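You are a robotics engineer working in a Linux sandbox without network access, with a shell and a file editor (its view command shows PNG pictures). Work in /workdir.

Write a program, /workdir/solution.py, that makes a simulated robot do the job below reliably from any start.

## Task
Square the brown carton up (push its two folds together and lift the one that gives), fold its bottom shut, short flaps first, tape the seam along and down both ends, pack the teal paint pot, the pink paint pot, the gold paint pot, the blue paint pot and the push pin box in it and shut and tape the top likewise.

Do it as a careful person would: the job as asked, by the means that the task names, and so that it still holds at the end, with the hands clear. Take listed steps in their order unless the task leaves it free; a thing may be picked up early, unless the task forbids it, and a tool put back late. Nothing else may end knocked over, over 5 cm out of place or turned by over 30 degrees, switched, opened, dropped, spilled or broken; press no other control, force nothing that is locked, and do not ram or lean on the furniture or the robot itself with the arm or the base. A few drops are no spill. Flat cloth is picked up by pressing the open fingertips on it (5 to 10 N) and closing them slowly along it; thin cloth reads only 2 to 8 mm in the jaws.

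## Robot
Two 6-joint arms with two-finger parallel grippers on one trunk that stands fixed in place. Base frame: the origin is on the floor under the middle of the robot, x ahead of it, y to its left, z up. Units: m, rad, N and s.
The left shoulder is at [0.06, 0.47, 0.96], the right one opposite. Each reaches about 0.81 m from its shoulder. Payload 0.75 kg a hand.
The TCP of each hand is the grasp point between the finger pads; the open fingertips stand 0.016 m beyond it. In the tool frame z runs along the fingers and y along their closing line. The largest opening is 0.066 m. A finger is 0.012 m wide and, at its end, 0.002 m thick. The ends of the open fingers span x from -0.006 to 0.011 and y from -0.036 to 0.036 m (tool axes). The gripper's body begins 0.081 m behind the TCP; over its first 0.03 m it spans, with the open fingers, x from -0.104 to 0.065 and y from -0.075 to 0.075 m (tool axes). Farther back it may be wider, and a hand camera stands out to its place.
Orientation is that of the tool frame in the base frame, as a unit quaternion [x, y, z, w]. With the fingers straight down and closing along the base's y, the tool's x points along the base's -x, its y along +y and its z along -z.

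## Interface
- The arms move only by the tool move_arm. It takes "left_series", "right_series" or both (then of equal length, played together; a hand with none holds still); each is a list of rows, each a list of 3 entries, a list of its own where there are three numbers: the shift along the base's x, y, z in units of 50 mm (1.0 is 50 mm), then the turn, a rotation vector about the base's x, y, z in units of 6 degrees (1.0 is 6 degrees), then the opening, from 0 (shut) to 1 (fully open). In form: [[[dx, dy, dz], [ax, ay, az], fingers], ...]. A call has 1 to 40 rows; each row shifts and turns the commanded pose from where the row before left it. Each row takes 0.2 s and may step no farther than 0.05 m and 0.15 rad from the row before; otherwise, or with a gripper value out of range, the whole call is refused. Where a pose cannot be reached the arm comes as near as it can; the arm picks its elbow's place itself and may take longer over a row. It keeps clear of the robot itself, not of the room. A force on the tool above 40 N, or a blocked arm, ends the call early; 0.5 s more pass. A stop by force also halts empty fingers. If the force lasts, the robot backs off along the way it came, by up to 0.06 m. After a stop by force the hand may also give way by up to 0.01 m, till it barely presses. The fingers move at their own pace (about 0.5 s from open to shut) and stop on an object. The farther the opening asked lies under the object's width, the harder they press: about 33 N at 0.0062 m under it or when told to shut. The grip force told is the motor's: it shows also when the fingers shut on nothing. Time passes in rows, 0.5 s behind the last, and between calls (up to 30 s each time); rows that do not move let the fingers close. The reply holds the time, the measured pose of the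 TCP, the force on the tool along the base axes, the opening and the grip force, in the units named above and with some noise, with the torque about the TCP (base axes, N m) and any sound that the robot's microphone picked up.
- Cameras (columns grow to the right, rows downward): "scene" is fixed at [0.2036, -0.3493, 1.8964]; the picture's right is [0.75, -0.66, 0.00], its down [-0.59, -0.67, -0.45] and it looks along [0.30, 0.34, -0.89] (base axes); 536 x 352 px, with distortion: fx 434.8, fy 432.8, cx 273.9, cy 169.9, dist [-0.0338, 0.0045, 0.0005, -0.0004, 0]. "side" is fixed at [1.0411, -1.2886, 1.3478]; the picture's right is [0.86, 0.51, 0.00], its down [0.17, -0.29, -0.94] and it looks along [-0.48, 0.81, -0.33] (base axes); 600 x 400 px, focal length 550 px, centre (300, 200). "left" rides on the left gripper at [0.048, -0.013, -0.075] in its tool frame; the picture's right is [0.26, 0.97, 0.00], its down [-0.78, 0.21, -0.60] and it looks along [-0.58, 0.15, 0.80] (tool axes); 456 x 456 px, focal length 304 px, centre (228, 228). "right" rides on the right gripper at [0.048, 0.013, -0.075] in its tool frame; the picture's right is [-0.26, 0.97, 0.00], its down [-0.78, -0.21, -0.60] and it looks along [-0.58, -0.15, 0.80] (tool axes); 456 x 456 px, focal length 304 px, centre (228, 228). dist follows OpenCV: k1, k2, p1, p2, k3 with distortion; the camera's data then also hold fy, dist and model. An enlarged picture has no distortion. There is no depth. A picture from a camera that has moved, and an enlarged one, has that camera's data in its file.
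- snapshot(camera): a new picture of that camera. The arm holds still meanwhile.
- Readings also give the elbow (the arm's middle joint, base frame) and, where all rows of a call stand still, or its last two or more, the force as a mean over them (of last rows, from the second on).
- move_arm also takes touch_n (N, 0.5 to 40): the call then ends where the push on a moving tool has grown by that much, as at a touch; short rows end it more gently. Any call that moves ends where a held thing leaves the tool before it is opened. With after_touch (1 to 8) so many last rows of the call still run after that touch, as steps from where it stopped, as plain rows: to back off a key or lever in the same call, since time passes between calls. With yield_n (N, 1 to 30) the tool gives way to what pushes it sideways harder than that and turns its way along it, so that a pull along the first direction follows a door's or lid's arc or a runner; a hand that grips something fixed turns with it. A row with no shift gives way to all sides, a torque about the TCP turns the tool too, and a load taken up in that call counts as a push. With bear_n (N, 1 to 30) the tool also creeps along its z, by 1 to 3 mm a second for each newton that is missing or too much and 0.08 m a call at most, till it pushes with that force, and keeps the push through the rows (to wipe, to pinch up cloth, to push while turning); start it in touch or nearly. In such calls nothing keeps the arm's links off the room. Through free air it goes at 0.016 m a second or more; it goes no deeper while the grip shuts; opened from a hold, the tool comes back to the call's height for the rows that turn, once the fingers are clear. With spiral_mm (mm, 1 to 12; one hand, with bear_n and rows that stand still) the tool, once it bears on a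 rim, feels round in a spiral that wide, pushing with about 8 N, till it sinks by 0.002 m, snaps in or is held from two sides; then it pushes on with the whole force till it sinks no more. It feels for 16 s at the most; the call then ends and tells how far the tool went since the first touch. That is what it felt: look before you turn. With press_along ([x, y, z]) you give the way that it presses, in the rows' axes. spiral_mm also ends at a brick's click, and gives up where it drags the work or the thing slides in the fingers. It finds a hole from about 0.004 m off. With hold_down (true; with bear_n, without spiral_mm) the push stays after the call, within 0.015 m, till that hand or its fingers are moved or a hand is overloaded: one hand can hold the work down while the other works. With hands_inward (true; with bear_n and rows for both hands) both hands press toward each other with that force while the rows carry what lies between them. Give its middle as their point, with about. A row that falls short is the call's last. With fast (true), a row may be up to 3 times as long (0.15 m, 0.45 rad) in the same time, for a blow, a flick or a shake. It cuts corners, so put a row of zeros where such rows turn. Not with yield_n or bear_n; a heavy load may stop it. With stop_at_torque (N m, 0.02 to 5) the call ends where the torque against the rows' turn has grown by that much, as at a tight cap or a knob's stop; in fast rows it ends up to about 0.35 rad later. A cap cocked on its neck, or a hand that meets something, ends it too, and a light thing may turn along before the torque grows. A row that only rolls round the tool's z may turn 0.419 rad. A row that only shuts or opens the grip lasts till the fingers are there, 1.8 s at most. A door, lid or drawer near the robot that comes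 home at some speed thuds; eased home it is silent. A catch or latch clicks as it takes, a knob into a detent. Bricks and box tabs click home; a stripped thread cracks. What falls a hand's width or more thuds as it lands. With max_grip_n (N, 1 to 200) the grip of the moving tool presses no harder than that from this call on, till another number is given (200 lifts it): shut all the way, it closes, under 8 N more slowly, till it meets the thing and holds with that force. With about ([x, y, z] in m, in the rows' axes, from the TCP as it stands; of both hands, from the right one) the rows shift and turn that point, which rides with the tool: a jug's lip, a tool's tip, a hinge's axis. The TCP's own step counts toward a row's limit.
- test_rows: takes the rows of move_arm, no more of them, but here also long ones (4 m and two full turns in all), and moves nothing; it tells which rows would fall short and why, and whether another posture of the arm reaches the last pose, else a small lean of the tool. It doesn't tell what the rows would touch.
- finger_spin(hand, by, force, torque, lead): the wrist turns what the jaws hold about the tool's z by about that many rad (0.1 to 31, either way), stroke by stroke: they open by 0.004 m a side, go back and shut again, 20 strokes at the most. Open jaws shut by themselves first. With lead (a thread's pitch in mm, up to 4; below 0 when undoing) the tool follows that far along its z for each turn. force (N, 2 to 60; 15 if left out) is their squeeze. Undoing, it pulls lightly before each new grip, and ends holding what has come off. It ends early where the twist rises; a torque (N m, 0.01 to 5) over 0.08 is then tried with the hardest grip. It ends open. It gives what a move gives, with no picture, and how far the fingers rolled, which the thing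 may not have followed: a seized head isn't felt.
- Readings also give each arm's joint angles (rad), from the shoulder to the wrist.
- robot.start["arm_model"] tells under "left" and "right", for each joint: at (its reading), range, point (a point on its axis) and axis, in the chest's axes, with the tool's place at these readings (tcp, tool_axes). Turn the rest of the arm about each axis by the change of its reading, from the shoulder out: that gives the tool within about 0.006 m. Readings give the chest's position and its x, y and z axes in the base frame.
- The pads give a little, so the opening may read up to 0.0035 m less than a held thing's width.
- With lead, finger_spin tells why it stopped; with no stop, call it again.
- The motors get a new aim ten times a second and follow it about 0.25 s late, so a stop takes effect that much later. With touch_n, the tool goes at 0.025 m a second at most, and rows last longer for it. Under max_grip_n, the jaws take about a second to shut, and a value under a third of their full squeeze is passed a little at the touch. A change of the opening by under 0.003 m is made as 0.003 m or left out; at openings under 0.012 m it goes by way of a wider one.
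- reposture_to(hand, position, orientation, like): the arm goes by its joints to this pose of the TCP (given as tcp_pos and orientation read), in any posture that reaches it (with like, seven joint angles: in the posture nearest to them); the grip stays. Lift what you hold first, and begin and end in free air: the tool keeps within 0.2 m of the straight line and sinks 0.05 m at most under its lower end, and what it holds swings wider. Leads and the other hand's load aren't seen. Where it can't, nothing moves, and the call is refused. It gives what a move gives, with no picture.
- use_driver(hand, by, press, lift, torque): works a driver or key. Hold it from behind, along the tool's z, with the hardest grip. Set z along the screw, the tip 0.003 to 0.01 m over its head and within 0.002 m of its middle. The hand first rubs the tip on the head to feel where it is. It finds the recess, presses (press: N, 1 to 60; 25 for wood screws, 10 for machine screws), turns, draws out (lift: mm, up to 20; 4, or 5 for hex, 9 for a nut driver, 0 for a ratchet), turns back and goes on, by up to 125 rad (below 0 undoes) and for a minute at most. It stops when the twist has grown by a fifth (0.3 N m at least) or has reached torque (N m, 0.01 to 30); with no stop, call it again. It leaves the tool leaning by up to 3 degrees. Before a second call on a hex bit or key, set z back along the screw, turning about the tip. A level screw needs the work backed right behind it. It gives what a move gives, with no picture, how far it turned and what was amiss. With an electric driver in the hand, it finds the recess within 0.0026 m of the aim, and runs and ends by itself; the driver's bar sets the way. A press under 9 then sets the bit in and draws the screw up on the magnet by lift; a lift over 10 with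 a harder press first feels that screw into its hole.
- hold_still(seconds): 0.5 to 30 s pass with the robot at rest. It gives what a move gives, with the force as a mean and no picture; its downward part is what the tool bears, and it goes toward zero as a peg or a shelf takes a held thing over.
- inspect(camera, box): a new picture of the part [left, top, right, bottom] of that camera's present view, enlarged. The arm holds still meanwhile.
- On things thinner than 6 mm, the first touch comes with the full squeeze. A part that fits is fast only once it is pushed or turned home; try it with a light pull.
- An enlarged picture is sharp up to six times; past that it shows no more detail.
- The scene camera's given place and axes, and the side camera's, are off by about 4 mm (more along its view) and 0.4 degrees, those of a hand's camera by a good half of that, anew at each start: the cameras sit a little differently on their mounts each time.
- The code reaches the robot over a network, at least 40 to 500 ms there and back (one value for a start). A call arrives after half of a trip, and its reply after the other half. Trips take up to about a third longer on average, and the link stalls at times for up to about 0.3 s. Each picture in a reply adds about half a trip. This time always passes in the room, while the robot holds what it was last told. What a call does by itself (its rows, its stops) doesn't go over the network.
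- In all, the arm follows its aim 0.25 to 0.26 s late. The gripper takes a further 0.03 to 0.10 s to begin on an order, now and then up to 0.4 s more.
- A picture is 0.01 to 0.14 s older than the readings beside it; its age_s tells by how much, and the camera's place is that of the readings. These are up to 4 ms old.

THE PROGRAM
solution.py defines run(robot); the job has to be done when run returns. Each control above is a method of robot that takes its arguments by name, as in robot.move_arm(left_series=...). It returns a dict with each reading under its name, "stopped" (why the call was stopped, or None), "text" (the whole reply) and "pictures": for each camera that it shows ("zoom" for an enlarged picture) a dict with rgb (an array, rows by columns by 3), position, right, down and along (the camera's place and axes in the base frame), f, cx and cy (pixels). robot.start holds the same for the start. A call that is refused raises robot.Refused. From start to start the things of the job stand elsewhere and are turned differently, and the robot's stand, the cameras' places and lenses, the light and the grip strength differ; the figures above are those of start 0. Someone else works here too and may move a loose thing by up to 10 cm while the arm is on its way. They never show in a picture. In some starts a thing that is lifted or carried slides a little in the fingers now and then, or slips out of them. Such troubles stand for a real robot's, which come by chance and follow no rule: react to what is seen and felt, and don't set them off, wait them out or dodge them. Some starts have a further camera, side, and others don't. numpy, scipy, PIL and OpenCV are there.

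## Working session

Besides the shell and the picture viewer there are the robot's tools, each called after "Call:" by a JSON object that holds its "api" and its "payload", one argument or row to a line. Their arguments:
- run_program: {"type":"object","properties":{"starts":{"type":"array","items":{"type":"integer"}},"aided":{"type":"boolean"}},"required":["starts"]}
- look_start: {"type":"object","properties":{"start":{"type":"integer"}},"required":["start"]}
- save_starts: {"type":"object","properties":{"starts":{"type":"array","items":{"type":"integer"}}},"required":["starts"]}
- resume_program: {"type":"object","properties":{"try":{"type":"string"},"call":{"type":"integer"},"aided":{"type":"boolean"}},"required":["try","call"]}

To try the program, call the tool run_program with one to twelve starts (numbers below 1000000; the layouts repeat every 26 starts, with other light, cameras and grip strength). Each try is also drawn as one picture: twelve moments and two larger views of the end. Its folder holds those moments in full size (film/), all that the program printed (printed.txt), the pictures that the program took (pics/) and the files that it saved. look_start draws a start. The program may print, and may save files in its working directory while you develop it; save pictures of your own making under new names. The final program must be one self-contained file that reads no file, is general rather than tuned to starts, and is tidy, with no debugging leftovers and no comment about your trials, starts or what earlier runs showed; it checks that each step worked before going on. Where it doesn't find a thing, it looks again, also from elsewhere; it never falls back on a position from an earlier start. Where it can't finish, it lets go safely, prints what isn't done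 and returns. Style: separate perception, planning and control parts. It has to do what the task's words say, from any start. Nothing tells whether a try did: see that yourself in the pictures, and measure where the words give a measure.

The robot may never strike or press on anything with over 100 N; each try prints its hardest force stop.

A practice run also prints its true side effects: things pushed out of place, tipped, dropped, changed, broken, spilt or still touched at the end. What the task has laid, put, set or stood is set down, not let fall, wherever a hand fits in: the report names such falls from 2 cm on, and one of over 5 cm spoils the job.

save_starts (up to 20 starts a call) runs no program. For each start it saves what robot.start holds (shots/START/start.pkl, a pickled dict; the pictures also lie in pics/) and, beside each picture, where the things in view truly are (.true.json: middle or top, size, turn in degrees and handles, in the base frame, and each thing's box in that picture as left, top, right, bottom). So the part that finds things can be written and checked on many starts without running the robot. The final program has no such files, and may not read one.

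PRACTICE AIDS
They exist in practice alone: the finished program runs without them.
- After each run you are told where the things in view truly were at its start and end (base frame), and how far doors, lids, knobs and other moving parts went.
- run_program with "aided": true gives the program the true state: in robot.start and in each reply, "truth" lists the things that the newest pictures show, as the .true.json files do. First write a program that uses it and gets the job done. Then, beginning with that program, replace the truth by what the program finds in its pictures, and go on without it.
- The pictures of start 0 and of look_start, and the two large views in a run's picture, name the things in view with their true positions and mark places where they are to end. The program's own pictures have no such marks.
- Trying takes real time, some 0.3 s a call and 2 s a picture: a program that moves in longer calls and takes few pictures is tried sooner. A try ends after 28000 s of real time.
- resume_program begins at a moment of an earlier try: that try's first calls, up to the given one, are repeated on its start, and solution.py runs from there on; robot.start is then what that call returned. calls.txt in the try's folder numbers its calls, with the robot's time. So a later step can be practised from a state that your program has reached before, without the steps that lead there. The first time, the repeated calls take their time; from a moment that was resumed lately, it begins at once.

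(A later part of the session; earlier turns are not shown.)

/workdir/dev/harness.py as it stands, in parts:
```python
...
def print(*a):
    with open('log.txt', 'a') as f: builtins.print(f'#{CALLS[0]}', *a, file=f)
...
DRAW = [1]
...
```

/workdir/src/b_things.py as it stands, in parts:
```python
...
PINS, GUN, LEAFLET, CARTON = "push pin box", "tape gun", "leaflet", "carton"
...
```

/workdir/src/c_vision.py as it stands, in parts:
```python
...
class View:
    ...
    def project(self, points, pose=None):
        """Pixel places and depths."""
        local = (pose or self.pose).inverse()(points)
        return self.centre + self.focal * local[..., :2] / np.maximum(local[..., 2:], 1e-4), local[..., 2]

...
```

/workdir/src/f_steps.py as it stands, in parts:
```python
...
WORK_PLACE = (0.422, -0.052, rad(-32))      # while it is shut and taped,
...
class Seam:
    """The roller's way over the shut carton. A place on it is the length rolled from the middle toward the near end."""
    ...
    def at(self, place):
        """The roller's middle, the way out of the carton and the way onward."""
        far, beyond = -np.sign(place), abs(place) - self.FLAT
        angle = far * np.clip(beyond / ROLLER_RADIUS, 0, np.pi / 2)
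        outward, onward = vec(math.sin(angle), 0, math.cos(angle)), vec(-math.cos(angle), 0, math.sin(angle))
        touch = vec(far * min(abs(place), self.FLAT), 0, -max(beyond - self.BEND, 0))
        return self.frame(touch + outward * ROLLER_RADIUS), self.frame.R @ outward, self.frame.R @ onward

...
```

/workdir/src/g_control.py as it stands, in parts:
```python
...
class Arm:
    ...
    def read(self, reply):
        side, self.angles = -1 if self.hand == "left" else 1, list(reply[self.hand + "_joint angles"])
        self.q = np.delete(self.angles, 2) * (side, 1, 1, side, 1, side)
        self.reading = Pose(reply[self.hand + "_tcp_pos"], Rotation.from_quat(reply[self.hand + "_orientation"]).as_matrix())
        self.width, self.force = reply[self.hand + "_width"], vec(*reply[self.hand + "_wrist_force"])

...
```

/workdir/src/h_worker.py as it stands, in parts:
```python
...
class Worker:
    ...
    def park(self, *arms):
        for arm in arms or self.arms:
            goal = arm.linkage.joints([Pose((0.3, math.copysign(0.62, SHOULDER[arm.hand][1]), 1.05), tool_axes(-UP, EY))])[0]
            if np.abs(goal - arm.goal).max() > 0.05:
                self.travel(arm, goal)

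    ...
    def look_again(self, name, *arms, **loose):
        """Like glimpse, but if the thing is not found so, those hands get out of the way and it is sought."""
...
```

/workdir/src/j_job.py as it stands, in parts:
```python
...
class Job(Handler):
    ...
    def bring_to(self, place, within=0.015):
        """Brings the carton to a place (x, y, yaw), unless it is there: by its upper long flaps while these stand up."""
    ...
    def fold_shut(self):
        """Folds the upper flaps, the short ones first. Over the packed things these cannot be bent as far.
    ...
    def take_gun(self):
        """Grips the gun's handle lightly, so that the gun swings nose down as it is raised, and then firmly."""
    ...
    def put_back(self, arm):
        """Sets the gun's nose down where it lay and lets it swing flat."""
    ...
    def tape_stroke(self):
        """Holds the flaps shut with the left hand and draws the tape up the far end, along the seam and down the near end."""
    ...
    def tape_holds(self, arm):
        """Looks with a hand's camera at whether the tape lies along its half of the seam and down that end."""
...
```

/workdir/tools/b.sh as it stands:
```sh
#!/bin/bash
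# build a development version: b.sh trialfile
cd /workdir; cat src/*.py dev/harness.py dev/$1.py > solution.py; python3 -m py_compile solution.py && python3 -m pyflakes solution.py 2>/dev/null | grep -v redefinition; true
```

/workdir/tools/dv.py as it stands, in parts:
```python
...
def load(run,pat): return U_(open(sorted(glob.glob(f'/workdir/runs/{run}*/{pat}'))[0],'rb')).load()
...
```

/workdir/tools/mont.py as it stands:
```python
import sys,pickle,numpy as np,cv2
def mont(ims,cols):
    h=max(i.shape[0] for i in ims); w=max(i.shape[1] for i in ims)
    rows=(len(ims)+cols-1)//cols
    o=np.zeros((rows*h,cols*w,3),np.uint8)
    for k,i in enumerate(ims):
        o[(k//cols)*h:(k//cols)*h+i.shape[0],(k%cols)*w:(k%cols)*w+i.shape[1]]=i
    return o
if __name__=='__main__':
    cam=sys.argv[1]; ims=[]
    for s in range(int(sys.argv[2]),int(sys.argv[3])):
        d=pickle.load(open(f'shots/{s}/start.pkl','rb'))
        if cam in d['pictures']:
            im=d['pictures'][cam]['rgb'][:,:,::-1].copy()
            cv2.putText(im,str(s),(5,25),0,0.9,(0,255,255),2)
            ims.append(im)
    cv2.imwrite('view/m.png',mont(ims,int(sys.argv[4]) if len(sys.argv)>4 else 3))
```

```bash
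cd /workdir; cat > /tmp/v.py <<'E'
exec(open('/workdir/tools/dv.py').read())
ims=[]
for c in (448,452,668,672,875,879):
    v,pts,ac=load('149_start84',f'ts_{c}.pkl')
    im=np.clip(v.rgb[...,::-1]*300,0,255).astype('uint8').copy()
    for p in v.project(pts)[0]: cv2.circle(im,tuple(int(x) for x in p),1,(0,255,0),-1)
    ims.append(cv2.resize(im,(456,456)))
cv2.imwrite('/workdir/view/m.png',np.vstack([np.hstack(ims[0::2]),np.hstack(ims[1::2])]))
E
python3 /tmp/v.py; ls runs/149_start84/ts_*
```

```text
runs/149_start84/ts_448.pkl
runs/149_start84/ts_450.pkl
runs/149_start84/ts_452.pkl
runs/149_start84/ts_454.pkl
runs/149_start84/ts_668.pkl
runs/149_start84/ts_670.pkl
runs/149_start84/ts_672.pkl
runs/149_start84/ts_674.pkl
runs/149_start84/ts_875.pkl
runs/149_start84/ts_877.pkl
runs/149_start84/ts_879.pkl
runs/149_start84/ts_881.pkl
```

View /workdir/view/m.png

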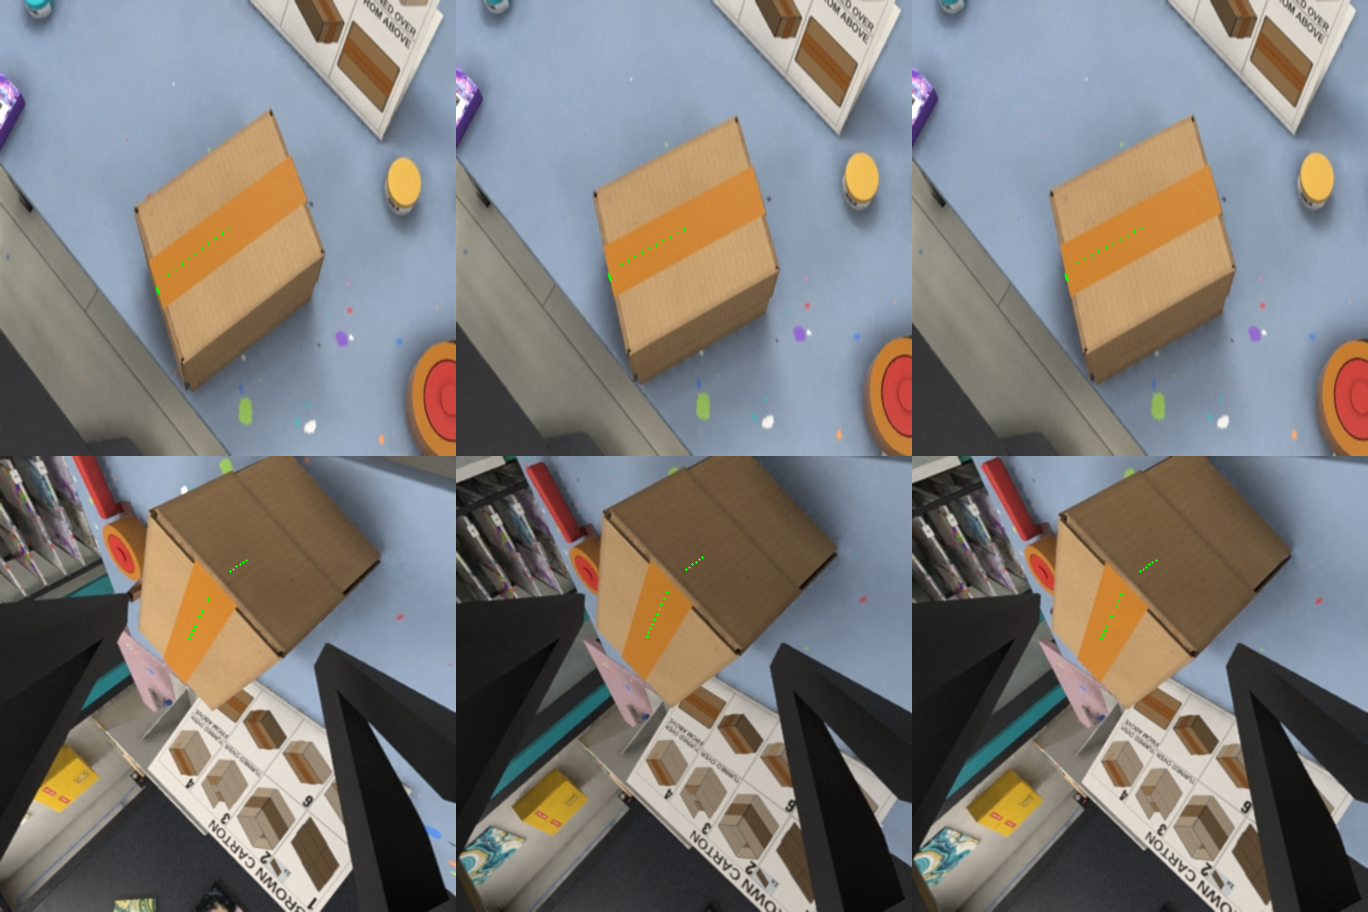

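```bash
cd /workdir; cat > tools/nearall.py <<'E'
import sys,glob,re
import numpy as np
for d in sorted(sum((glob.glob(f'/workdir/runs/{r}*') for r in sys.argv[1:]),[])):
    S=[]
    for l in open(d+'/log.txt'):
        if '> tape_stroke' in l: S.append(dict(p=[],ev=[],res=''))
        if not S: continue
        m=re.match(r'#(\d+)\s+tape (\S+) (\S+) (\S+) (\S+) \| T (\S+) (\S+) (\S+) psi (\S+) C \S+ \S+ (\S+)',l)
        if m:
            v=[float(x) for x in m.groups()]; s=-1 if v[9]>90 else 1; S[-1]['p'].append((v[0],v[1],v[2],v[3],v[5]*s,v[6]*s,v[7],v[8]))
        if 'snap' in l: S[-1]['ev'].append(int(l[1:].split()[0]))
        if 'tape_holds' in l: S[-1]['res']+=l.split()[2][0]+l.split()[3][0]+' '
        if 'trouble with tap' in l and 'does not lie' not in l: S[-1]['res']+=l.split(':')[1][:22]
    for s in S:
        p=np.array(s['p'])
        if len(p)<8: continue
        top=[r for r in p if r[1]<-60 and r[3]<15 and r[3]>5 and r[7]>-25]
        wall=[r for r in p if r[1]<-100 and r[3]<2 and r[7]<-50]
        f=lambda r:'%d,%d,%d'%tuple(r[4:7])+('*' if r[0] in s['ev'] else '')
        print(d[-7:],s['res'],'| top',f(top[-1]) if top else '','| wall',' '.join(f(r) for r in wall[:7]),'| snap',[e-int(wall[0][0]) if wall else e for e in s['ev']])
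E
python3 tools/nearall.py 149_ 138_
```

```text
start53 lT rF  | top -90,0,12 | wall -123,2,-10 -124,2,-21 -119,-3,-29 -119,-4,-37 -123,0,-37 -124,0,-38 -119,0,-38 | snap [19]
start53 lT rF  | top -89,2,12 | wall -122,-2,0 -123,0,-11 -122,2,-18 -118,-4,-27 -119,-6,-35 -122,0,-38 -122,3,-37 | snap [21]
start53 lT rF  | top -92,2,12 | wall -123,0,-1 -124,0,-12 -122,0,-19 -117,-5,-26 -118,-6,-36 -121,-1,-36 -124,1,-39 | snap [21]
start54 lT rT  | top -93,2,12 | wall -126,3,-4 -127,4,-15 -127,4,-25 -118,2,-28 -120,3,-37 -127,5,-37 -128,6,-37 | snap [21]
start54 lT rT  | top -96,0,13 | wall -133,5,-7 -135,5,-15 -133,3,-26 -123,1,-35 -136,6,-36 -136,7,-36 -124,5,-39 | snap [-84, 19]
start55 lF  | top -91,17,14 | wall -125,20,4 -125,19,-5 -126,18,-14 -121,16,-23 -122,14,-31 -131,15,-30 -132,16,-30 | snap [21]
start55 lT rT  | top -90,8,13 | wall -128,14,5 -129,14,-3 -129,16,-14 -123,13,-23 -122,12,-33 -132,13,-30 -133,14,-30 | snap [21]
start55 lT rT  | top -92,3,12 | wall -129,-1,-6 -128,-1,-17 -122,-5,-34 -122,-7,-45 -127,0,-43 -126,1,-42 -121,1,-47 | snap [-88, 17]
start56  the gun sticks
 folding the short fla folding the short fla | top  | wall  | snap [373]
start57 lT rT  | top -88,0,12 | wall -120,4,4 -121,6,-4 -123,4,-16 -123,-26,-30 -124,-25,-40 -134,-25,-40 -135,-26,-40 | snap [21]
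start57  the right arm cannot  | top  | wall  | snap [893, 954]
start57  the right arm cannot  | top  | wall  | snap [1017, 1078]
start57 lF  | top -89,1,11 | wall -123,5,-4 -123,6,-14 -124,-24,-26 -123,-23,-37 -131,-20,-33 -130,-20,-31 -123,-23,-37 | snap [-88, 21]
start58 lT rT  | top -89,-2,12 | wall -128,-1,5 -128,-1,-6 -128,-3,-16 -121,-7,-25 -126,0,-22 -126,-2,-24 -120,0,-27 | snap [19]
start58 lT rT  | top -88,-1,11 | wall -126,-3,4 -128,-2,-7 -127,-3,-17 -122,-7,-28 -128,-2,-24 -128,-2,-25 -121,-2,-31 | snap [-80, 19]
start59 lF  | top -89,3,12 | wall -128,2,1 -128,2,-8 -129,2,-19 -120,-10,-34 -120,-11,-46* -131,-1,-43 -132,0,-43 | snap [8, 21]
start59 lF  | top -89,1,11 | wall -127,5,-7 -127,5,-17 -118,-5,-34 -118,-6,-46 -132,2,-42 -132,2,-42 -117,2,-46* | snap [14, 19]
start59 lF  | top -91,-1,12 | wall -130,4,-9 -129,4,-17 -118,-7,-32 -119,-7,-44 -136,2,-40 -136,2,-40 -117,0,-43* | snap [14, 19]
start60 lT rT  | top -90,0,12 | wall -121,4,-2 -121,4,-12 -123,4,-22 -118,-2,-32 -124,2,-31 -123,5,-31 -118,4,-37 | snap [19]
start60 lT rT  | top -92,-1,12 | wall -122,1,1 -123,0,-9 -123,1,-19 -124,-2,-27 -123,-3,-26 -124,0,-25 -122,0,-29 | snap [-86, 19]
start62 lT rT  | top -93,2,11 | wall -128,9,-4 -129,8,-12 -129,10,-23 -119,4,-33 -130,8,-32 -129,8,-30 -118,8,-36 | snap [19]
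start62 lT rT  | top -96,1,12 | wall -132,10,-6 -132,10,-15 -133,12,-24 -124,5,-35 -133,12,-36 -132,12,-36 -124,10,-40 | snap [-88, 16, 19]
start65 lF  | top -89,-1,12 | wall -128,1,-8 -129,3,-20 -119,-4,-32 -130,5,-30 -132,7,-32 -119,5,-35 -119,2,-49* | snap [14, 17]
start65 lF  | top -90,-2,11 | wall -127,2,-6 -127,2,-19 -119,-8,-33 -118,-6,-39 -134,1,-38 -134,2,-36 -119,2,-41* | snap [14, 19]
start65 lT rT  | top -86,0,12 | wall -123,9,-2 -124,6,-12 -119,-3,-27 -120,-2,-37 -132,5,-32 -134,6,-32 -117,1,-38 | snap [19]
start65 lF  | top -91,2,11 | wall -131,7,-2 -130,7,-12 -125,1,-30 -124,0,-38 -125,0,-42 -135,10,-35 -132,7,-29 | snap [-82, 21]
start65 lF  | top -95,1,12 | wall -130,5,-4 -131,7,-12 -125,2,-28 -124,4,-38* -123,0,-41 -139,8,-35 -139,7,-35 | snap [-82, 6, 18, 23]
start65 lT rT  | top -99,2,11 | wall -135,8,-2 -134,8,-12 -124,1,-28 -125,2,-40 -125,2,-40 -125,0,-43 -143,8,-35 | snap [-82, 24, 27]
start78 lT rT  | top -98,3,11 | wall -139,7,-15 -120,-4,-24 -136,6,-20 -121,8,-27 -120,9,-41 -121,8,-58 -135,9,-52 | snap [12]
start78 lT rT  | top -90,8,12 | wall -138,5,-11 -124,-8,-27 -139,8,-14 -124,5,-21 -124,6,-37 -124,6,-54 -139,8,-50* | snap [-80, 11, 12]
start79 lF  | top -90,-1,12 | wall -132,2,-10 -119,0,-31 -118,-5,-50* -119,-4,-59 -132,25,-70 -119,23,-78 -136,17,-85 | snap [4, 17]
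start79 lT rT  | top -92,6,12 | wall -138,4,-21 -119,-2,-28 -133,28,-11 -117,26,-18 -119,24,-36 -134,6,-17 -119,6,-18 | snap [17]
start80 lT rT  | top -92,-2,12 | wall -120,0,1 -118,3,0 -120,-1,-25 -120,0,-42 -131,2,-40 | snap [9]
start80  the gun sticks
 | top -91,-1,12 | wall -122,2,-3 -115,-8,5 -126,-2,1 -116,-3,4 -117,-4,4 -117,-5,4 -118,-10,4 | snap [-81, 29]
start80  right hand out of rea | top -90,-2,12 | wall -120,5,2 -116,3,4 -115,3,5 | snap [-80, 14]
start80 lT rT  | top -113,-14,9 | wall -123,0,-7 -124,-33,-15 -139,-4,-8 -124,-5,-12 -138,4,-5 -124,3,-11 -126,-2,-27 | snap [-76, 13]
start81 lT rT  | top -89,1,12 | wall -125,6,-9 -118,-3,-9 -120,1,-36 -123,-9,-49 -137,7,-42 -121,7,-48 -137,7,-39 | snap [12]
start81 lF  | top -92,1,11 | wall -125,6,-3 -122,3,-11 -123,3,-31 -122,4,-46 -138,6,-39 | snap [-78, 9]
start81 lT rT  | top -94,0,11 | wall -128,7,-8 -123,4,-14 -124,4,-33 -124,2,-41 -138,7,-38 | snap [-80, 9]
start82 lT rT  | top -93,4,12 | wall -131,2,-10 -120,-3,-17 -120,-2,-31 -121,-1,-48 -133,-1,-43 | snap [9]
start82 lT rT  | top -96,-1,12 | wall -130,1,-8 -120,-2,-12 -122,0,-25 -122,-1,-42 -121,1,-49 -133,3,-46* | snap [-76, 10, 11]
start83 lT rT  | top -94,-1,12 | wall -127,-1,-9 -121,2,-18 -121,1,-36 -121,4,-54 -132,5,-52 | snap [9]
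start83 lT rT  | top -93,1,12 | wall -134,5,-10 -122,-5,-13 -123,-6,-30 -123,-15,-42 -139,2,-26 -125,1,-33 -139,1,-32 | snap [-79, 12]
start84 lF  | top -87,13,12 | wall -135,6,-13 -122,3,-21 -121,3,-38 -121,3,-52 -134,6,-47 | snap [9]
start84 lF  | top -94,2,12 | wall -134,6,-13 -120,3,-20 -120,0,-38 -120,-1,-52 -136,6,-52 | snap [9]
start84 lF  | top -87,2,12 | wall -134,4,-15 -121,2,-23 -119,4,-38 -120,3,-57 -137,2,-47 | snap [9]
start85 lT rT  | top -89,0,12 | wall -133,-3,-13 -120,-7,-23 -138,0,-15 -120,-3,-19 -120,-3,-34 -119,-4,-48 -135,-2,-48 | snap [12]
start85 lT rT  | top -98,1,11 | wall -130,-1,-7 -121,-4,-18 -122,-5,-35 -123,-2,-49 -138,-1,-46 | snap [-76, 9]
start87 lT rT  | top -94,3,12 | wall -124,4,-10 -119,-6,-19 -133,5,-24 -117,4,-30 -118,4,-49 -117,4,-63 -133,1,-59 | snap [12]
start87  right hand out of rea | top -97,0,11 | wall -137,5,-13 -125,3,-22 -125,4,-35 -124,3,-32 | snap [-80, 16]
start87 lT rT  | top -95,28,13 | wall -145,7,-31 -123,2,-25 -123,-1,-41 -125,1,-46 -139,12,-25 -124,11,-31 -137,3,-13 | snap [-84, -32, 19]
start89 lT rT  | top -96,1,11 | wall -136,6,-23 -120,5,-22 -119,5,-38 -118,7,-55 -134,8,-59 | snap [9]
start89 lT rT  | top -92,2,12 | wall -134,4,-14 -123,2,-19 -122,4,-38 -122,5,-53* -136,6,-53 | snap [-84, 6, 9]
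start91 lT rT  | top -91,0,12 | wall -125,3,-17 -119,-3,-23 -118,-2,-42 -119,1,-50 -132,3,-49 | snap [9]
start91 lT rT  | top -94,1,12 | wall -123,-3,-6 -123,-9,-16 -135,5,-18 -125,3,-23 -125,-6,-43 -138,1,-24 -126,-11,-28 | snap [-81, 20]
start92  the carton gives way  | top -91,2,12 | wall -116,29,4 -86,24,12 -60,22,11 -39,22,11 | snap [11]
start92  the carton gives way  | top -95,-5,13 | wall -116,20,7 -80,42,12 -61,40,12 -42,35,12 -25,23,11 | snap [13, 15]
```

```bash
cd /workdir; cat > /tmp/n2.py <<'E'
import sys,glob,re,pickle
import numpy as np
np.set_printoptions(precision=1,suppress=True,linewidth=200)
for d in sorted(sum((glob.glob(f'/workdir/runs/{r}*') for r in sys.argv[1:]),[])):
    S=[]; R={x[0]:x for x in pickle.load(open(d+'/rec.pkl','rb')) if x[1]=='right'}
    for l in open(d+'/log.txt'):
        if '> tape_stroke' in l: S.append(dict(p=[],res=''))
        if not S: continue
        m=re.match(r'#(\d+)\s+tape (\S+) (\S+) (\S+) (\S+) \| T (\S+) (\S+) (\S+) psi (\S+) C \S+ \S+ (\S+)',l)
        if m:
            v=[float(x) for x in m.groups()]; s=-1 if v[9]>90 else 1
            if v[1]<-100 and v[3]<2 and v[8]<-50: S[-1]['p'].append([v[0],v[1],v[5]*s,v[7],None])
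        m=re.match(r'#(\d+) gun seen None \| hold \S+ \S+ \S+ rot (\S+) (\S+) (\S+)',l)
        if m and S[-1]['p'] and int(m.group(1))==S[-1]['p'][-1][0]+1: S[-1]['p'][-1][4]=float(m.group(3))
        if 'tape_holds' in l: S[-1]['res']+=l.split()[2][0]+l.split()[3][0]+' '
    for s in S:
        p=s['p']
        if len(p)<3 or not s['res']: continue
        out=np.array([np.cos(-.52),np.sin(-.52),0])
        print(d[-7:],s['res'][:2],' | '.join('%d %d r%s F%.0f'%(r[1],r[2],'%.1f'%(r[4]-p[0][4]) if r[4] else '-',(R[int(r[0])][7]-R[int(p[0][0])][7])@out) for r in p[:5]))
E
python3 /tmp/n2.py 149_; cat src/g_control.py
```

```text
start78 lT -134 -139 r0.0 F0 | -110 -120 r2.6 F-13 | -136 -136 r- F3 | -120 -121 r2.7 F-15 | -120 -120 r2.7 F-8
start78 lT -133 -138 r0.0 F0 | -111 -124 r4.3 F-17 | -137 -139 r- F-0 | -121 -124 r4.4 F-20 | -119 -124 r4.7 F-6
start79 lF -132 -132 r0.0 F0 | -110 -119 r-0.1 F-17 | -119 -118 r0.5 F-19 | -120 -119 r0.6 F-10 | -134 -132 r- F1
start79 lT -133 -138 r0.0 F0 | -114 -119 r1.5 F-18 | -135 -133 r- F1 | -121 -117 r2.2 F-20 | -120 -119 r1.9 F-12
start80 lT -132 -120 r0.0 F0 | -127 -118 r0.4 F-23 | -121 -120 r1.6 F-9 | -121 -120 r2.0 F-5 | -132 -131 r- F-0
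start80 lT -132 -123 r0.0 F0 | -125 -124 r9.4 F-19 | -134 -139 r- F-0 | -121 -124 r9.6 F-20 | -135 -138 r- F1
start81 lT -132 -125 r0.0 F0 | -125 -118 r2.7 F-16 | -120 -120 r5.1 F-4 | -118 -123 r10.2 F-3 | -135 -137 r- F2
start81 lF -132 -125 r0.0 F0 | -127 -122 r0.9 F-17 | -120 -123 r1.1 F-4 | -121 -122 r1.1 F-5 | -134 -138 r- F1
start81 lT -132 -128 r0.0 F0 | -126 -123 r0.7 F-18 | -120 -124 r1.2 F-4 | -120 -124 r1.5 F-4 | -134 -138 r- F0
start82 lT -131 -131 r0.0 F0 | -121 -120 r0.6 F-18 | -120 -120 r0.7 F-7 | -120 -121 r1.2 F-13 | -133 -133 r- F0
start82 lT -130 -130 r0.0 F0 | -121 -120 r1.1 F-19 | -120 -122 r1.4 F-6 | -120 -122 r1.3 F-6 | -120 -121 r1.5 F-9
start83 lT -132 -127 r0.0 F0 | -116 -121 r-0.1 F-7 | -119 -121 r0.4 F-12 | -120 -121 r0.6 F-12 | -132 -132 r- F-1
start83 lT -134 -134 r0.0 F0 | -125 -122 r1.5 F-21 | -120 -123 r3.1 F-5 | -118 -123 r9.6 F-5 | -136 -139 r- F-1
start84 lF -135 -135 r0.0 F0 | -119 -122 r0.8 F-11 | -121 -121 r1.1 F-6 | -119 -121 r1.0 F-6 | -133 -134 r- F5
start84 lF -134 -134 r0.0 F0 | -119 -120 r0.4 F-18 | -119 -120 r1.3 F-11 | -120 -120 r2.3 F-5 | -134 -136 r- F-0
start84 lF -133 -134 r0.0 F0 | -118 -121 r-0.1 F-17 | -120 -119 r-0.4 F-12 | -120 -120 r0.4 F-7 | -136 -137 r- F-2
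start85 lT -135 -133 r0.0 F0 | -117 -120 r1.7 F-18 | -137 -138 r- F-0 | -119 -120 r1.6 F-17 | -121 -120 r1.9 F-13
start85 lT -135 -130 r0.0 F0 | -124 -121 r0.9 F-19 | -120 -122 r0.8 F-3 | -120 -123 r0.8 F-5 | -137 -138 r- F1
start87 lT -133 -124 r0.0 F0 | -123 -119 r2.8 F-19 | -138 -133 r- F1 | -120 -117 r2.7 F-19 | -121 -118 r2.9 F-11
start87 lT -132 -145 r0.0 F0 | -122 -123 r0.6 F-21 | -121 -123 r0.7 F-7 | -120 -125 r0.4 F-4 | -135 -139 r- F-6
start89 lT -134 -136 r0.0 F0 | -120 -120 r0.3 F-17 | -120 -119 r0.5 F-12 | -119 -118 r-0.2 F-11 | -135 -134 r- F1
start89 lT -133 -134 r0.0 F0 | -121 -123 r0.3 F-17 | -119 -122 r0.1 F-5 | -121 -122 r0.2 F-7 | -134 -136 r- F0
start91 lT -133 -125 r0.0 F0 | -123 -119 r1.1 F-18 | -121 -118 r1.2 F-6 | -120 -119 r1.6 F-8 | -134 -132 r- F-0
start91 lT -132 -123 r0.0 F0 | -126 -123 r2.7 F-18 | -131 -135 r- F3 | -121 -125 r3.0 F-18 | -119 -125 r5.3 F-9


# ======================================================================================
# Control: moving the arms and taking pictures
# ======================================================================================

FRICTION = vec(0.0052, 0.0108, 0.0075, 0.0022, 0.0017, 0.006)     # how far each joint trails its command
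SOFTNESS = vec(0.010, 0.005, 0.005, 0.017, 0.012, 0.02)           # how far each joint gives, in rad per N m
ROW_SHIFT, ROW_TURN = 0.05, rad(6)
NO_PUSH = np.zeros(3)


class Blocked(Trouble):
    """A move ended early."""


def camera_pose(picture):
    return Pose(picture["position"], np.column_stack([picture["right"], picture["down"], picture["along"]]))


class Arm:
    """One arm: its readings, what it was last told, and how to tell it so that it gets where it should.

    `push` is the force that it is to exert at the point `contact` of the tool. `held` names what it holds and `hold`
    is that thing's pose in the tool frame; the balls `load` fill it, and its `weight` hangs at the point `centre`.
    """

    def __init__(self, hand, start):
        self.hand = hand
        self.nominal = self.linkage = Linkage(hand)
        self.read(start)
        self.mount = self.reading.inverse() @ camera_pose(start["pictures"][hand])
        self.opening = min(self.width, FULL_OPENING)
        self.unload()
        self.rest()

    def unload(self):
        self.held, self.hold, self.load = None, None, NO_LOAD
        self.weight, self.centre, self.contact = 0.0, np.zeros(3), UP * FINGERTIP

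    def take_up(self, name, hold):
        self.held, self.hold, self.load = name, hold, filling(Thing(name, hold).boxes())
        if name == GUN:
            self.weight, self.centre, self.contact = GUN_WEIGHT, hold(GUN_CENTRE), hold(ROLLER)

    def check_hold(self):
        if not fits_in(self.held, self.width):
            raise Trouble(f"the {self.held} is not in the {self.hand} hand")

    def read(self, reply):
        side, self.angles = -1 if self.hand == "left" else 1, list(reply[self.hand + "_joint angles"])
        self.q = np.delete(self.angles, 2) * (side, 1, 1, side, 1, side)
        self.reading = Pose(reply[self.hand + "_tcp_pos"], Rotation.from_quat(reply[self.hand + "_orientation"]).as_matrix())
        self.width, self.force = reply[self.hand + "_width"], vec(*reply[self.hand + "_wrist_force"])

    def rest(self):
        """Makes the arm's present place its goal."""
        self.goal, self.driven = self.q, self.q
        self.heading, self.bias, self.push = np.zeros(6), np.zeros(6), NO_PUSH
        self.aim = self.aims_for([self.q], NO_PUSH)[0]

    @property
    def pose(self):
        return self.linkage.pose(self.q)

    @property
    def target(self):
        return self.linkage.pose(self.goal)

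    @property
    def balls(self):
        return self.linkage.balls(self.q, self.width, self.load)

    def missing(self, way):
        """How far the point of contact trails its goal along a way, and the force that would make up for that."""
        lag = (self.target(self.contact) - self.pose(self.contact)) @ unit(way)
        return lag, lag / (SOFTNESS @ self.linkage.torques(self.goal, unit(way), self.target(self.contact)) ** 2)

    def aims_for(self, track, push):
        """The poses to command along a joint track while the push changes evenly, allowing for sag and friction."""
        aims = []
        for self.goal, self.push in zip(track, np.linspace(self.push, push, len(track) + 1)[1:]):
            tool = self.nominal.pose(self.goal)
            torques = (self.nominal.torques(self.goal, self.push, tool(self.contact))
                       + self.nominal.torques(self.goal, UP * self.weight, tool(self.centre)))
            driven = self.goal + SOFTNESS * torques
            self.heading, self.driven = np.clip(self.heading + (driven - self.driven) / 0.003, -1, 1), driven
            aims.append(self.nominal.pose(driven - self.nominal.sag(self.goal) + FRICTION * self.heading + self.bias))
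        return aims

    def rows_for(self, aims):
        rows = []
        for aim in aims:
            gap, self.aim = self.aim.gap_to(aim), aim
            rows.append([(gap[:3] / ROW_SHIFT).tolist(), (gap[3:] / ROW_TURN).tolist(), self.opening / FULL_OPENING])
        return rows


class Rig:
    """The robot's two arms and its cameras."""

    def __init__(self, robot):
        self.robot, self.sounds = robot, []
        self.arms = {hand: Arm(hand, robot.start) for hand in HANDS}
        self.left, self.right = (self.arms[hand] for hand in HANDS)
        self.scene, self.scene_error, self.gains = robot.start["pictures"]["scene"], np.zeros(6), {}

    def other(self, arm):
        return self.left if arm is self.right else self.right

    def spread(self):
        """How much farther apart the hands are than they were sent."""
        return np.linalg.norm(self.right.pose.p - self.left.pose.p) - np.linalg.norm(self.right.target.p - self.left.target.p)

    def call(self, name, **arguments):
        try:
            reply = getattr(self.robot, name)(**arguments)
        except self.robot.Refused as refusal:
            raise Trouble(f"{name} was refused: {refusal}")
        for arm in self.arms.values():
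            if arm.hand + "_tcp_pos" in reply:
                arm.read(reply)
        self.sounds += [line for line in reply["text"].splitlines() if line.startswith("heard")]
        return reply

    def anchor(self):
        """Makes the robot's aims known, at the start and after a stop, by sending the arms to where they are."""
        for arm in self.arms.values():
            arm.rest()
            self.call("reposture_to", hand=arm.hand, position=arm.aim.p.tolist(), like=arm.angles,
                      orientation=Rotation.from_matrix(arm.aim.R).as_quat().tolist())

    def play(self, tracks, pushes=None, **options):
        """Plays joint tracks of equal length, one for each arm that moves, ending with the given pushes."""
        aims = {arm: [arm.aim] + arm.aims_for(track, (pushes or {}).get(arm, arm.push)) for arm, track in tracks.items()}
        rows = {arm: [] for arm in aims}
        for i in range(1, len(next(iter(aims.values())))):
            gaps = {arm: poses[i - 1].gap_to(poses[i]) for arm, poses in aims.items()}
            parts = max(len(between(poses[i - 1], poses[i], 0.048, 0.145)) for poses in aims.values())
            for arm, poses in aims.items():
                rows[arm] += arm.rows_for([poses[i - 1].moved(gaps[arm] * (k + 1) / parts) for k in range(parts)])
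        for first in range(0, len(next(iter(rows.values()))), 40):
            reply = self.call("move_arm", **{arm.hand + "_series": r[first:first + 40] for arm, r in rows.items()}, **options)
            short = [f"{key}: {value}" for key, value in reply.items() if "out of reach" in key]
            if reply["stopped"] or short:
                self.anchor()
                raise Blocked(reply["stopped"] or short[0])

    def follow(self, ways, step=0.015, step_angle=0.08, pushes=None):
        """Moves arms together on straight ways through their poses, of which each has equally many."""
        ways = {arm: [arm.target] + list(poses) for arm, poses in ways.items()}
        fine = {arm: [] for arm in ways}
        for i in range(1, len(next(iter(ways.values())))):
            parts = max(len(between(poses[i - 1], poses[i], step, step_angle)) for poses in ways.values())
            for arm, poses in ways.items():
                gap = poses[i - 1].gap_to(poses[i])
                fine[arm] += [poses[i - 1].moved(gap * (k + 1) / parts) for k in range(parts)]
        tracks = {arm: arm.linkage.joints(poses) for arm, poses in fine.items()}
        for arm, track in tracks.items():
            if not (attainable(track) and np.abs(np.diff([arm.goal, *track], axis=0)).max() < 2.5):
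                raise Trouble(f"the {arm.hand} arm cannot follow that way")
        self.play(tracks, pushes)

    def shift(self, arm, by, step=0.015):
        self.follow({arm: [arm.target.shifted(by)]}, step)

    def press(self, pushes, rows=4):
        """Changes the arms' pushes where they stand."""
        self.play({arm: [arm.goal] * rows for arm in pushes}, pushes)

    def bear(self, pushes, farthest=0.03):
        """Lets arms go on along their pushes until they truly exert them. Gives how far each went."""
        starts = {arm: arm.target.p for arm in pushes}
        self.press(pushes)
        for _ in range(8):
            ahead = {arm: max((arm.pose.p - arm.target.p) @ unit(push), 0) for arm, push in pushes.items()}
            if max(ahead.values()) < 0.0015:
                break
            if any(np.linalg.norm(arm.target.p - start) > farthest for arm, start in starts.items()):
                raise Trouble("a hand met nothing to press on")
            self.follow({arm: [arm.target.shifted(unit(push) * ahead[arm])] for arm, push in pushes.items()}, 0.005)
        return {arm: arm.target.p - start for arm, start in starts.items()}

    def touch_down(self, arm):
        """Lowers a hand by small steps until it trails them, as it has met something, and rests it there."""
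        free, force = arm.missing(-UP)[0], arm.force[2]
        for _ in range(14):
            self.shift(arm, -UP * 0.002)
            lag = arm.missing(-UP)[0]
            if lag > max(free, 0) + 0.003 or lag > free + 0.001 and arm.force[2] > force + 18:
                return self.follow({arm: [arm.target.shifted(UP * lag)]}, pushes={arm: -UP})
        raise Trouble("a hand met nothing to rest on")

    def drive(self, poses, ways, most):
        """Moves arms to poses against a resistance, pushing along some ways as hard as it takes. Gives the worst lag."""
        forces = {arm: np.linalg.norm(arm.push) for arm in poses}
        self.follow({arm: [pose] for arm, pose in poses.items()}, 0.006, pushes={arm: unit(ways[arm]) * forces[arm] for arm in poses})
        for _ in range(4):
            lacks = {arm: arm.missing(ways[arm]) for arm in poses}
            worst = max(abs(lag) for lag, _ in lacks.values())
            changed = {arm: np.clip(forces[arm] + 0.8 * lack, 0, most) for arm, (_, lack) in lacks.items()}
            if worst < 0.0035 or all(abs(changed[arm] - forces[arm]) < 0.5 for arm in poses):
                break
            forces = changed
            self.press({arm: unit(ways[arm]) * forces[arm] for arm in poses}, 3)
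        return worst

    def settle(self, *arms, within=0.0015):
        """Corrects arms in free air until they are where they were sent."""
        for _ in range(3):
            gaps = {arm: arm.pose.gap_to(arm.target) * (1, 1, 1, 0.1, 0.1, 0.1) for arm in arms}
            off = [arm for arm in arms if np.abs(gaps[arm]).max() > within]
            if not off:
                return
            for arm in off:
                error = arm.goal - arm.q
                arm.bias = np.clip(arm.bias + error * (error * arm.heading > 0), -0.03, 0.03)
                arm.heading = np.where(np.abs(error) > 0.002, np.sign(error), arm.heading)
            self.play({arm: [arm.goal] for arm in off})

    def grip(self, openings, force=200):
        """Opens or shuts grippers where they stand."""
        for arm, opening in openings.items():
            arm.opening = opening
        self.play({arm: [arm.goal] * 2 for arm in openings}, max_grip_n=force)

    def wait(self, seconds):
        self.call("hold_still", seconds=seconds)

    def view(self, camera, picture, pose):
        """A view in true colours, with the parts of the robot that may hide things in it."""
        middles, radii = (np.concatenate(part) for part in zip(*(arm.linkage.balls(arm.q, arm.width) for arm in self.arms.values())))
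        apart = np.linalg.norm(middles - pose.p, axis=1) > radii + 0.012
        hiding = middles[apart], radii[apart]
        if self.gains.get(camera) is None:
            self.gains[camera] = white_balance(View(picture, pose, hiding))
        return View(picture, pose, hiding, 1.0 if self.gains[camera] is None else self.gains[camera], 0.004 * (camera in HANDS))

    def hand_view(self, arm):
        picture = self.call("snapshot", camera=arm.hand)["pictures"][arm.hand]
        return self.view(arm.hand, picture, arm.pose @ arm.mount.moved(arm.linkage.camera_error))

    def scene_view(self, middle=None, radius=0.0):
        """The scene camera's whole picture, or an enlarged part round a point."""
        whole = View(self.scene, camera_pose(self.scene).moved(self.scene_error))
        low, high = np.zeros(2), whole.size
        if middle is not None:
            pixel, depth = whole.project(middle)
            reach = max(radius * whole.focal / depth, 30)
            low, high = np.clip(pixel - reach, 0, whole.size - 40), np.clip(pixel + reach, 40, whole.size)
        picture = self.call("inspect", camera="scene", box=[int(v) for v in (*low, *high)])["pictures"]["zoom"]
        return self.view("scene", picture, camera_pose(picture).moved(self.scene_error))
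```

```bash
cd /workdir; cat > /tmp/n3.py <<'E'
import sys,glob,re,pickle
import numpy as np
for d in sorted(sum((glob.glob(f'/workdir/runs/{r}*') for r in sys.argv[1:]),[])):
    S=[]
    for l in open(d+'/log.txt'):
        if '> tape_stroke' in l: S.append(dict(p=[],res=''))
        if not S: continue
        m=re.match(r'#(\d+)\s+tape (\S+) (\S+) (\S+) (\S+) \| T (\S+) (\S+) (\S+) psi (\S+) C (\S+) (\S+) (\S+) sw ([^/]+)',l)
        if m:
            v=[float(x) for x in m.groups()]; s=-1 if v[11]>90 else 1
            if v[1]<-100 and v[3]<2 and v[8]<-50: S[-1]['p'].append([v[5]*s,v[7],v[8],v[12],v[9],v[10],v[11]])
        if 'tape_holds' in l: S[-1]['res']+=l.split()[2][0]+l.split()[3][0]+' '
    for s in S:
        p=s['p']
        if len(p)<3 or not s['res']: continue
        print(d[-7:],s['res'][:2],' | '.join('%d %d p%d s%.0f'%tuple(r[:4]) for r in p[1:4]),'C',p[0][4:],p[3][4:])
E
python3 /tmp/n3.py 149_; grep -n "ROLLER" src/b_things.py; grep -n "GUN" src/b_things.py; grep -n "def gun_boxes" -A14 src/b_things.py
```

```text
start78 lT -120 -24 p-62 s-2 | -136 -20 p-61 s-1 | -121 -27 p-60 s-1 C [426.0, -53.0, -31.0] [426.0, -53.0, -31.0]
start78 lT -124 -27 p-62 s-4 | -139 -14 p-61 s-2 | -124 -21 p-61 s-3 C [423.0, -55.0, 148.0] [423.0, -55.0, 148.0]
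start79 lF -119 -31 p-62 s-2 | -118 -50 p-62 s-2 | -119 -59 p-61 s-2 C [420.0, -58.0, -30.0] [420.0, -58.0, -30.0]
start79 lT -119 -28 p-65 s-2 | -133 -11 p-65 s-1 | -117 -18 p-65 s-2 C [421.0, -60.0, -30.0] [421.0, -60.0, -30.0]
start80 lT -118 0 p-70 s-0 | -120 -25 p-70 s-2 | -120 -42 p-70 s-3 C [442.0, -61.0, -31.0] [442.0, -61.0, -31.0]
start80 lT -124 -15 p-66 s-9 | -139 -8 p-66 s-9 | -124 -12 p-67 s-9 C [433.0, -54.0, 152.0] [433.0, -54.0, 152.0]
start81 lT -118 -9 p-67 s-1 | -120 -36 p-66 s-4 | -123 -49 p-65 s-9 C [421.0, -48.0, -28.0] [421.0, -48.0, -28.0]
start81 lF -122 -11 p-65 s1 | -123 -31 p-65 s-0 | -122 -46 p-65 s0 C [420.0, -54.0, 149.0] [420.0, -54.0, 149.0]
start81 lT -123 -14 p-66 s1 | -124 -33 p-66 s-0 | -124 -41 p-66 s-1 C [423.0, -59.0, 149.0] [424.0, -59.0, 149.0]
start82 lT -120 -17 p-68 s0 | -120 -31 p-68 s-0 | -121 -48 p-67 s-0 C [433.0, -50.0, -27.0] [433.0, -50.0, -27.0]
start82 lT -120 -12 p-67 s0 | -122 -25 p-67 s-0 | -122 -42 p-66 s-0 C [423.0, -56.0, 150.0] [423.0, -56.0, 150.0]
start83 lT -121 -18 p-68 s-1 | -121 -36 p-68 s-2 | -121 -54 p-67 s-1 C [420.0, -54.0, -29.0] [420.0, -54.0, -29.0]
start83 lT -122 -13 p-65 s-1 | -123 -30 p-65 s-2 | -123 -42 p-65 s-8 C [415.0, -54.0, 149.0] [415.0, -54.0, 149.0]
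start84 lF -122 -21 p-65 s-0 | -121 -38 p-65 s-1 | -121 -52 p-65 s-0 C [434.0, -53.0, -25.0] [434.0, -53.0, -25.0]
start84 lF -120 -20 p-65 s-0 | -120 -38 p-65 s-1 | -120 -52 p-65 s-2 C [430.0, -52.0, -31.0] [430.0, -52.0, -31.0]
start84 lF -121 -23 p-66 s-1 | -119 -38 p-66 s0 | -120 -57 p-65 s-1 C [432.0, -54.0, -31.0] [432.0, -54.0, -31.0]
start85 lT -120 -23 p-65 s-2 | -138 -15 p-65 s-1 | -120 -19 p-65 s-2 C [426.0, -49.0, -27.0] [426.0, -49.0, -27.0]
start85 lT -121 -18 p-64 s-1 | -122 -35 p-63 s-1 | -123 -49 p-63 s-1 C [428.0, -52.0, 149.0] [428.0, -52.0, 149.0]
start87 lT -119 -19 p-69 s-2 | -133 -24 p-70 s-1 | -117 -30 p-70 s-2 C [428.0, -54.0, -29.0] [428.0, -54.0, -29.0]
start87 lT -123 -25 p-68 s2 | -123 -41 p-68 s2 | -125 -46 p-68 s2 C [434.0, -56.0, 149.0] [434.0, -56.0, 149.0]
start89 lT -120 -22 p-62 s-0 | -119 -38 p-61 s-0 | -118 -55 p-62 s0 C [418.0, -58.0, -30.0] [418.0, -58.0, -30.0]
start89 lT -123 -19 p-66 s-0 | -122 -38 p-66 s-0 | -122 -53 p-67 s-0 C [422.0, -54.0, 149.0] [422.0, -54.0, 149.0]
start91 lT -119 -23 p-67 s-2 | -118 -42 p-67 s-3 | -119 -50 p-67 s-3 C [423.0, -56.0, -28.0] [423.0, -56.0, -28.0]
start91 lT -123 -16 p-67 s-3 | -135 -18 p-66 s-3 | -125 -23 p-66 s-4 C [424.0, -59.0, 149.0] [424.0, -59.0, 149.0]
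19:GUN_MIDDLE, ROLLER, ROLLER_RADIUS = 0.029, vec(0.1415, -0.0505, 0), 0.012
36:               drum(*ROLLER[:2], ROLLER_RADIUS, -0.024, 0.024, "tape"), cuboid((0.134, -0.05, -0.025), (0.152, -0.037, 0.0255)),
17:PINS, GUN, LEAFLET, CARTON = "push pin box", "tape gun", "leaflet", "carton"
19:GUN_MIDDLE, ROLLER, ROLLER_RADIUS = 0.029, vec(0.1415, -0.0505, 0), 0.012
33:SHAPES[GUN] = [cuboid((-0.1515, -0.030, -0.016), (-0.0226, -0.008, 0.016), "red"), cuboid((-0.04, -0.028, -0.025), (-0.023, -0.01, -0.016), "red"),
37:               cuboid((-0.04, -0.042, -GUN_MIDDLE), (0.14, 0.005, -0.025))]
38:GUN_MARKS = {"red": np.array(list(itertools.product(np.linspace(-0.148, -0.026, 10), (-0.028, -0.01), (-0.014, 0.014)))),
47:    return 0.016 < opening < 0.028 if name == GUN else 0.042 < opening < 0.056
150:    return Thing(name, Pose((0, 0, table + GUN_MIDDLE * (name == GUN))))
```

```bash
cd /workdir; ls runs/149_start84/cp_* runs/149_start92/cp_* runs/149_start80/cp_* runs/149_start87/cp_* runs/149_start79/cp_* runs/149_start81/cp_*; grep -E "redness|tape_holds" runs/149_start81/log.txt | sed -n 5,14p
cat > dev/t.py <<'E'
RESUME=[('149_start84','bottom')]
def trial(job):
    DRAW[0]=0; QUIET[0]=1
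    Seam.push=lambda self,place: self.at(place)[1]*-8.0
    job.fold_shut(); job.bring_to(WORK_PLACE,0.025); job.take_gun(); job.tape_stroke(); job.put_back(job.right); job.park(); job.look_again(CARTON); job.tape_holds(job.left)
E
tools/b.sh t
```

```text
runs/149_start79/cp_bottom_277.pkl
runs/149_start79/cp_btaped_606.pkl
runs/149_start79/cp_over_635.pkl
runs/149_start79/cp_square_127.pkl
runs/149_start79/cp_surveyed_34.pkl
runs/149_start80/cp_bottom_286.pkl
runs/149_start80/cp_btaped_460.pkl
runs/149_start80/cp_done_1347.pkl
runs/149_start80/cp_over_489.pkl
runs/149_start80/cp_packed_742.pkl
runs/149_start80/cp_square_132.pkl
runs/149_start80/cp_surveyed_35.pkl
runs/149_start80/cp_tidy_1347.pkl
runs/149_start80/cp_top_871.pkl
runs/149_start81/cp_bottom_306.pkl
runs/149_start81/cp_btaped_470.pkl
runs/149_start81/cp_done_1173.pkl
runs/149_start81/cp_over_499.pkl
runs/149_start81/cp_packed_717.pkl
runs/149_start81/cp_square_155.pkl
runs/149_start81/cp_surveyed_35.pkl
runs/149_start81/cp_tidy_1173.pkl
runs/149_start81/cp_top_848.pkl
runs/149_start84/cp_bottom_299.pkl
runs/149_start84/cp_square_143.pkl
runs/149_start84/cp_surveyed_33.pkl
runs/149_start87/cp_bottom_326.pkl
runs/149_start87/cp_btaped_484.pkl
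runs/149_start87/cp_done_1238.pkl
runs/149_start87/cp_over_513.pkl
runs/149_start87/cp_packed_774.pkl
runs/149_start87/cp_square_173.pkl
runs/149_start87/cp_surveyed_34.pkl
runs/149_start87/cp_tidy_1238.pkl
runs/149_start87/cp_top_913.pkl
runs/149_start92/cp_bottom_287.pkl
runs/149_start92/cp_square_138.pkl
runs/149_start92/cp_surveyed_33.pkl
#469    redness 1.9 1.9 1.8 1.8 1.8 1.8 1.8 1.8 1.9 1.9 1.7 1.6 1.6 1.7 1.7 1.7
#469 tape_holds right True
#999    redness 1.8 1.8 1.8 1.9 1.9 1.8 1.9 1.8 1.9 1.8 2.1 2.1 2.1 2.1 2.0 2.0
#1001    redness 2.0 2.0 2.0 2.0 2.0 2.0 2.0 2.0 2.0 2.0 1.9 1.9 1.3 1.0 1.0 1.0
#1003    redness 2.0 2.0 2.0 2.0 2.0 2.0 2.0 2.0 2.0 2.0 2.0 1.8 1.1 1.0 1.0 1.0
#1005    redness 2.0 2.0 2.0 2.0 2.0 2.0 2.0 2.0 2.0 2.0 1.9 1.9 1.4 1.0 1.0 1.0
#1005 tape_holds left False
#1166    redness 1.8 1.9 1.9 1.9 1.8 1.9 1.9 1.9 1.8 1.9 2.5 2.4 2.3 2.2 2.1 2.1
#1168    redness 2.0 2.0 2.0 2.0 2.0 2.0 2.0 2.0 2.0 2.0 2.0 1.9 1.9 1.9 1.9 1.9
#1168 tape_holds left True
```

Call:
{"api": "resume_program", "payload": {
  "try": "149_start84",
  "call": 299,
  "aided": true
}}

```text
start 84: the program ran to its end; ended at 739 s after 152 calls; force stops 0; side effects: none; picture: runs/150_start84/film.png
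truly, at the start (base frame, m): brown carton middle [0.481, -0.009, 0.742], turned -92.0 degrees; teal paint pot middle [0.594, 0.271, 0.76], turned -104.0 degrees; brown carton inside top [0.439, -0.007, 0.818], turned -92.0 degrees; pink paint pot middle [0.601, 0.401, 0.76], turned -66.0 degrees; gold paint pot middle [0.676, -0.211, 0.76], turned -90.0 degrees; blue paint pot middle [0.732, -0.319, 0.76], turned -137.0 degrees; push pin box middle [0.409, 0.262, 0.757], turned -84.0 degrees; brown carton left bottom flap middle [0.4, 0.025, 0.748], turned to 0.0 degrees (shut 90.0, open 0.0); brown carton front bottom flap middle [0.395, -0.005, 0.742], turned to 0.0 degrees (shut 90.0, open 0.0); brown carton left wall middle [0.482, 0.021, 0.748], turned to 2.0 degrees (shut 90.0, open 0.0); red tape gun middle [0.499, -0.398, 0.769], turned 0.0 degrees; brown carton left top flap middle [0.565, 0.018, 0.748], turned to 0.0 degrees (shut 90.0, open 0.0); brown carton front top flap middle [0.567, -0.012, 0.742], turned to 0.0 degrees (shut 90.0, open 0.0); brown carton back bottom flap middle [0.389, -0.155, 0.751], turned to 0.0 degrees (shut 90.0, open 0.0)
truly, at the end (base frame, m): brown carton middle [0.403, -0.122, 0.864], turned -25.0 degrees; teal paint pot middle [0.483, 0.403, 0.76], turned -69.0 degrees; brown carton inside top [0.435, -0.052, 0.906], turned -25.0 degrees; pink paint pot middle [0.601, 0.401, 0.76], turned -66.0 degrees; gold paint pot middle [0.676, -0.211, 0.76], turned -90.0 degrees; blue paint pot middle [0.732, -0.319, 0.76], turned -137.0 degrees; push pin box middle [0.336, 0.356, 0.757], turned -85.0 degrees; brown carton left bottom flap middle [0.373, -0.023, 0.908], turned to 90.0 degrees (shut 90.0, open 0.0); brown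 carton left wall middle [0.338, -0.007, 0.864], turned to 89.7 degrees (shut 90.0, open 0.0); brown carton back bottom flap middle [0.452, -0.017, 0.912], turned to 90.3 degrees (shut 90.0, open 0.0); brown carton front bottom flap middle [0.419, -0.087, 0.912], turned to 90.2 degrees (shut 90.0, open 0.0); brown carton back wall middle [0.468, 0.017, 0.864], turned to 90.3 degrees (shut 90.0, open 0.0); brown carton left top flap middle [0.338, -0.007, 0.782], turned to -1.0 degrees (shut 90.0, open 0.0); brown carton right bottom flap middle [0.498, -0.081, 0.908], turned to 90.0 degrees (shut 90.0, open 0.0); brown carton back top flap middle [0.467, 0.017, 0.778], turned to 1.6 degrees (shut 90.0, open 0.0); brown carton front top flap middle [0.403, -0.121, 0.778], turned to 0.9 degrees (shut 90.0, open 0.0)
truly, parts that move: brown carton left bottom flap turns from 90 (shut) to 0 (open) degrees: 0 at the start, 0 to 138.2 on the way, 90 at the end; brown carton front bottom flap turns from 90 (shut) to 0 (open) degrees: 0 at the start, -2.5 to 90.3 on the way, 90.2 at the end; brown carton left wall turns from 90 (shut) to 0 (open) degrees: 2 at the start, 2 to 134.7 on the way, 89.7 at the end; brown carton left top flap turns from 90 (shut) to 0 (open) degrees: 0 at the start, -1.3 to 0 on the way, -1 at the end; brown carton front top flap turns from 90 (shut) to 0 (open) degrees: 0 at the start, 0 to 5.8 on the way, 0.9 at the end; brown carton back bottom flap turns from 90 (shut) to 0 (open) degrees: 0 at the start, -2.8 to 90.3 on the way, 90.3 at the end; brown carton back wall turns from 90 (shut) to 0 (open) degrees: 178 at the start, 45.3 to 178 on the way, 90.3 at the end; brown carton back top flap turns from 90 (shut) to 0 (open) degrees: 0 at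 the start, -1.1 to 1.6 on the way, 1.6 at the end
```

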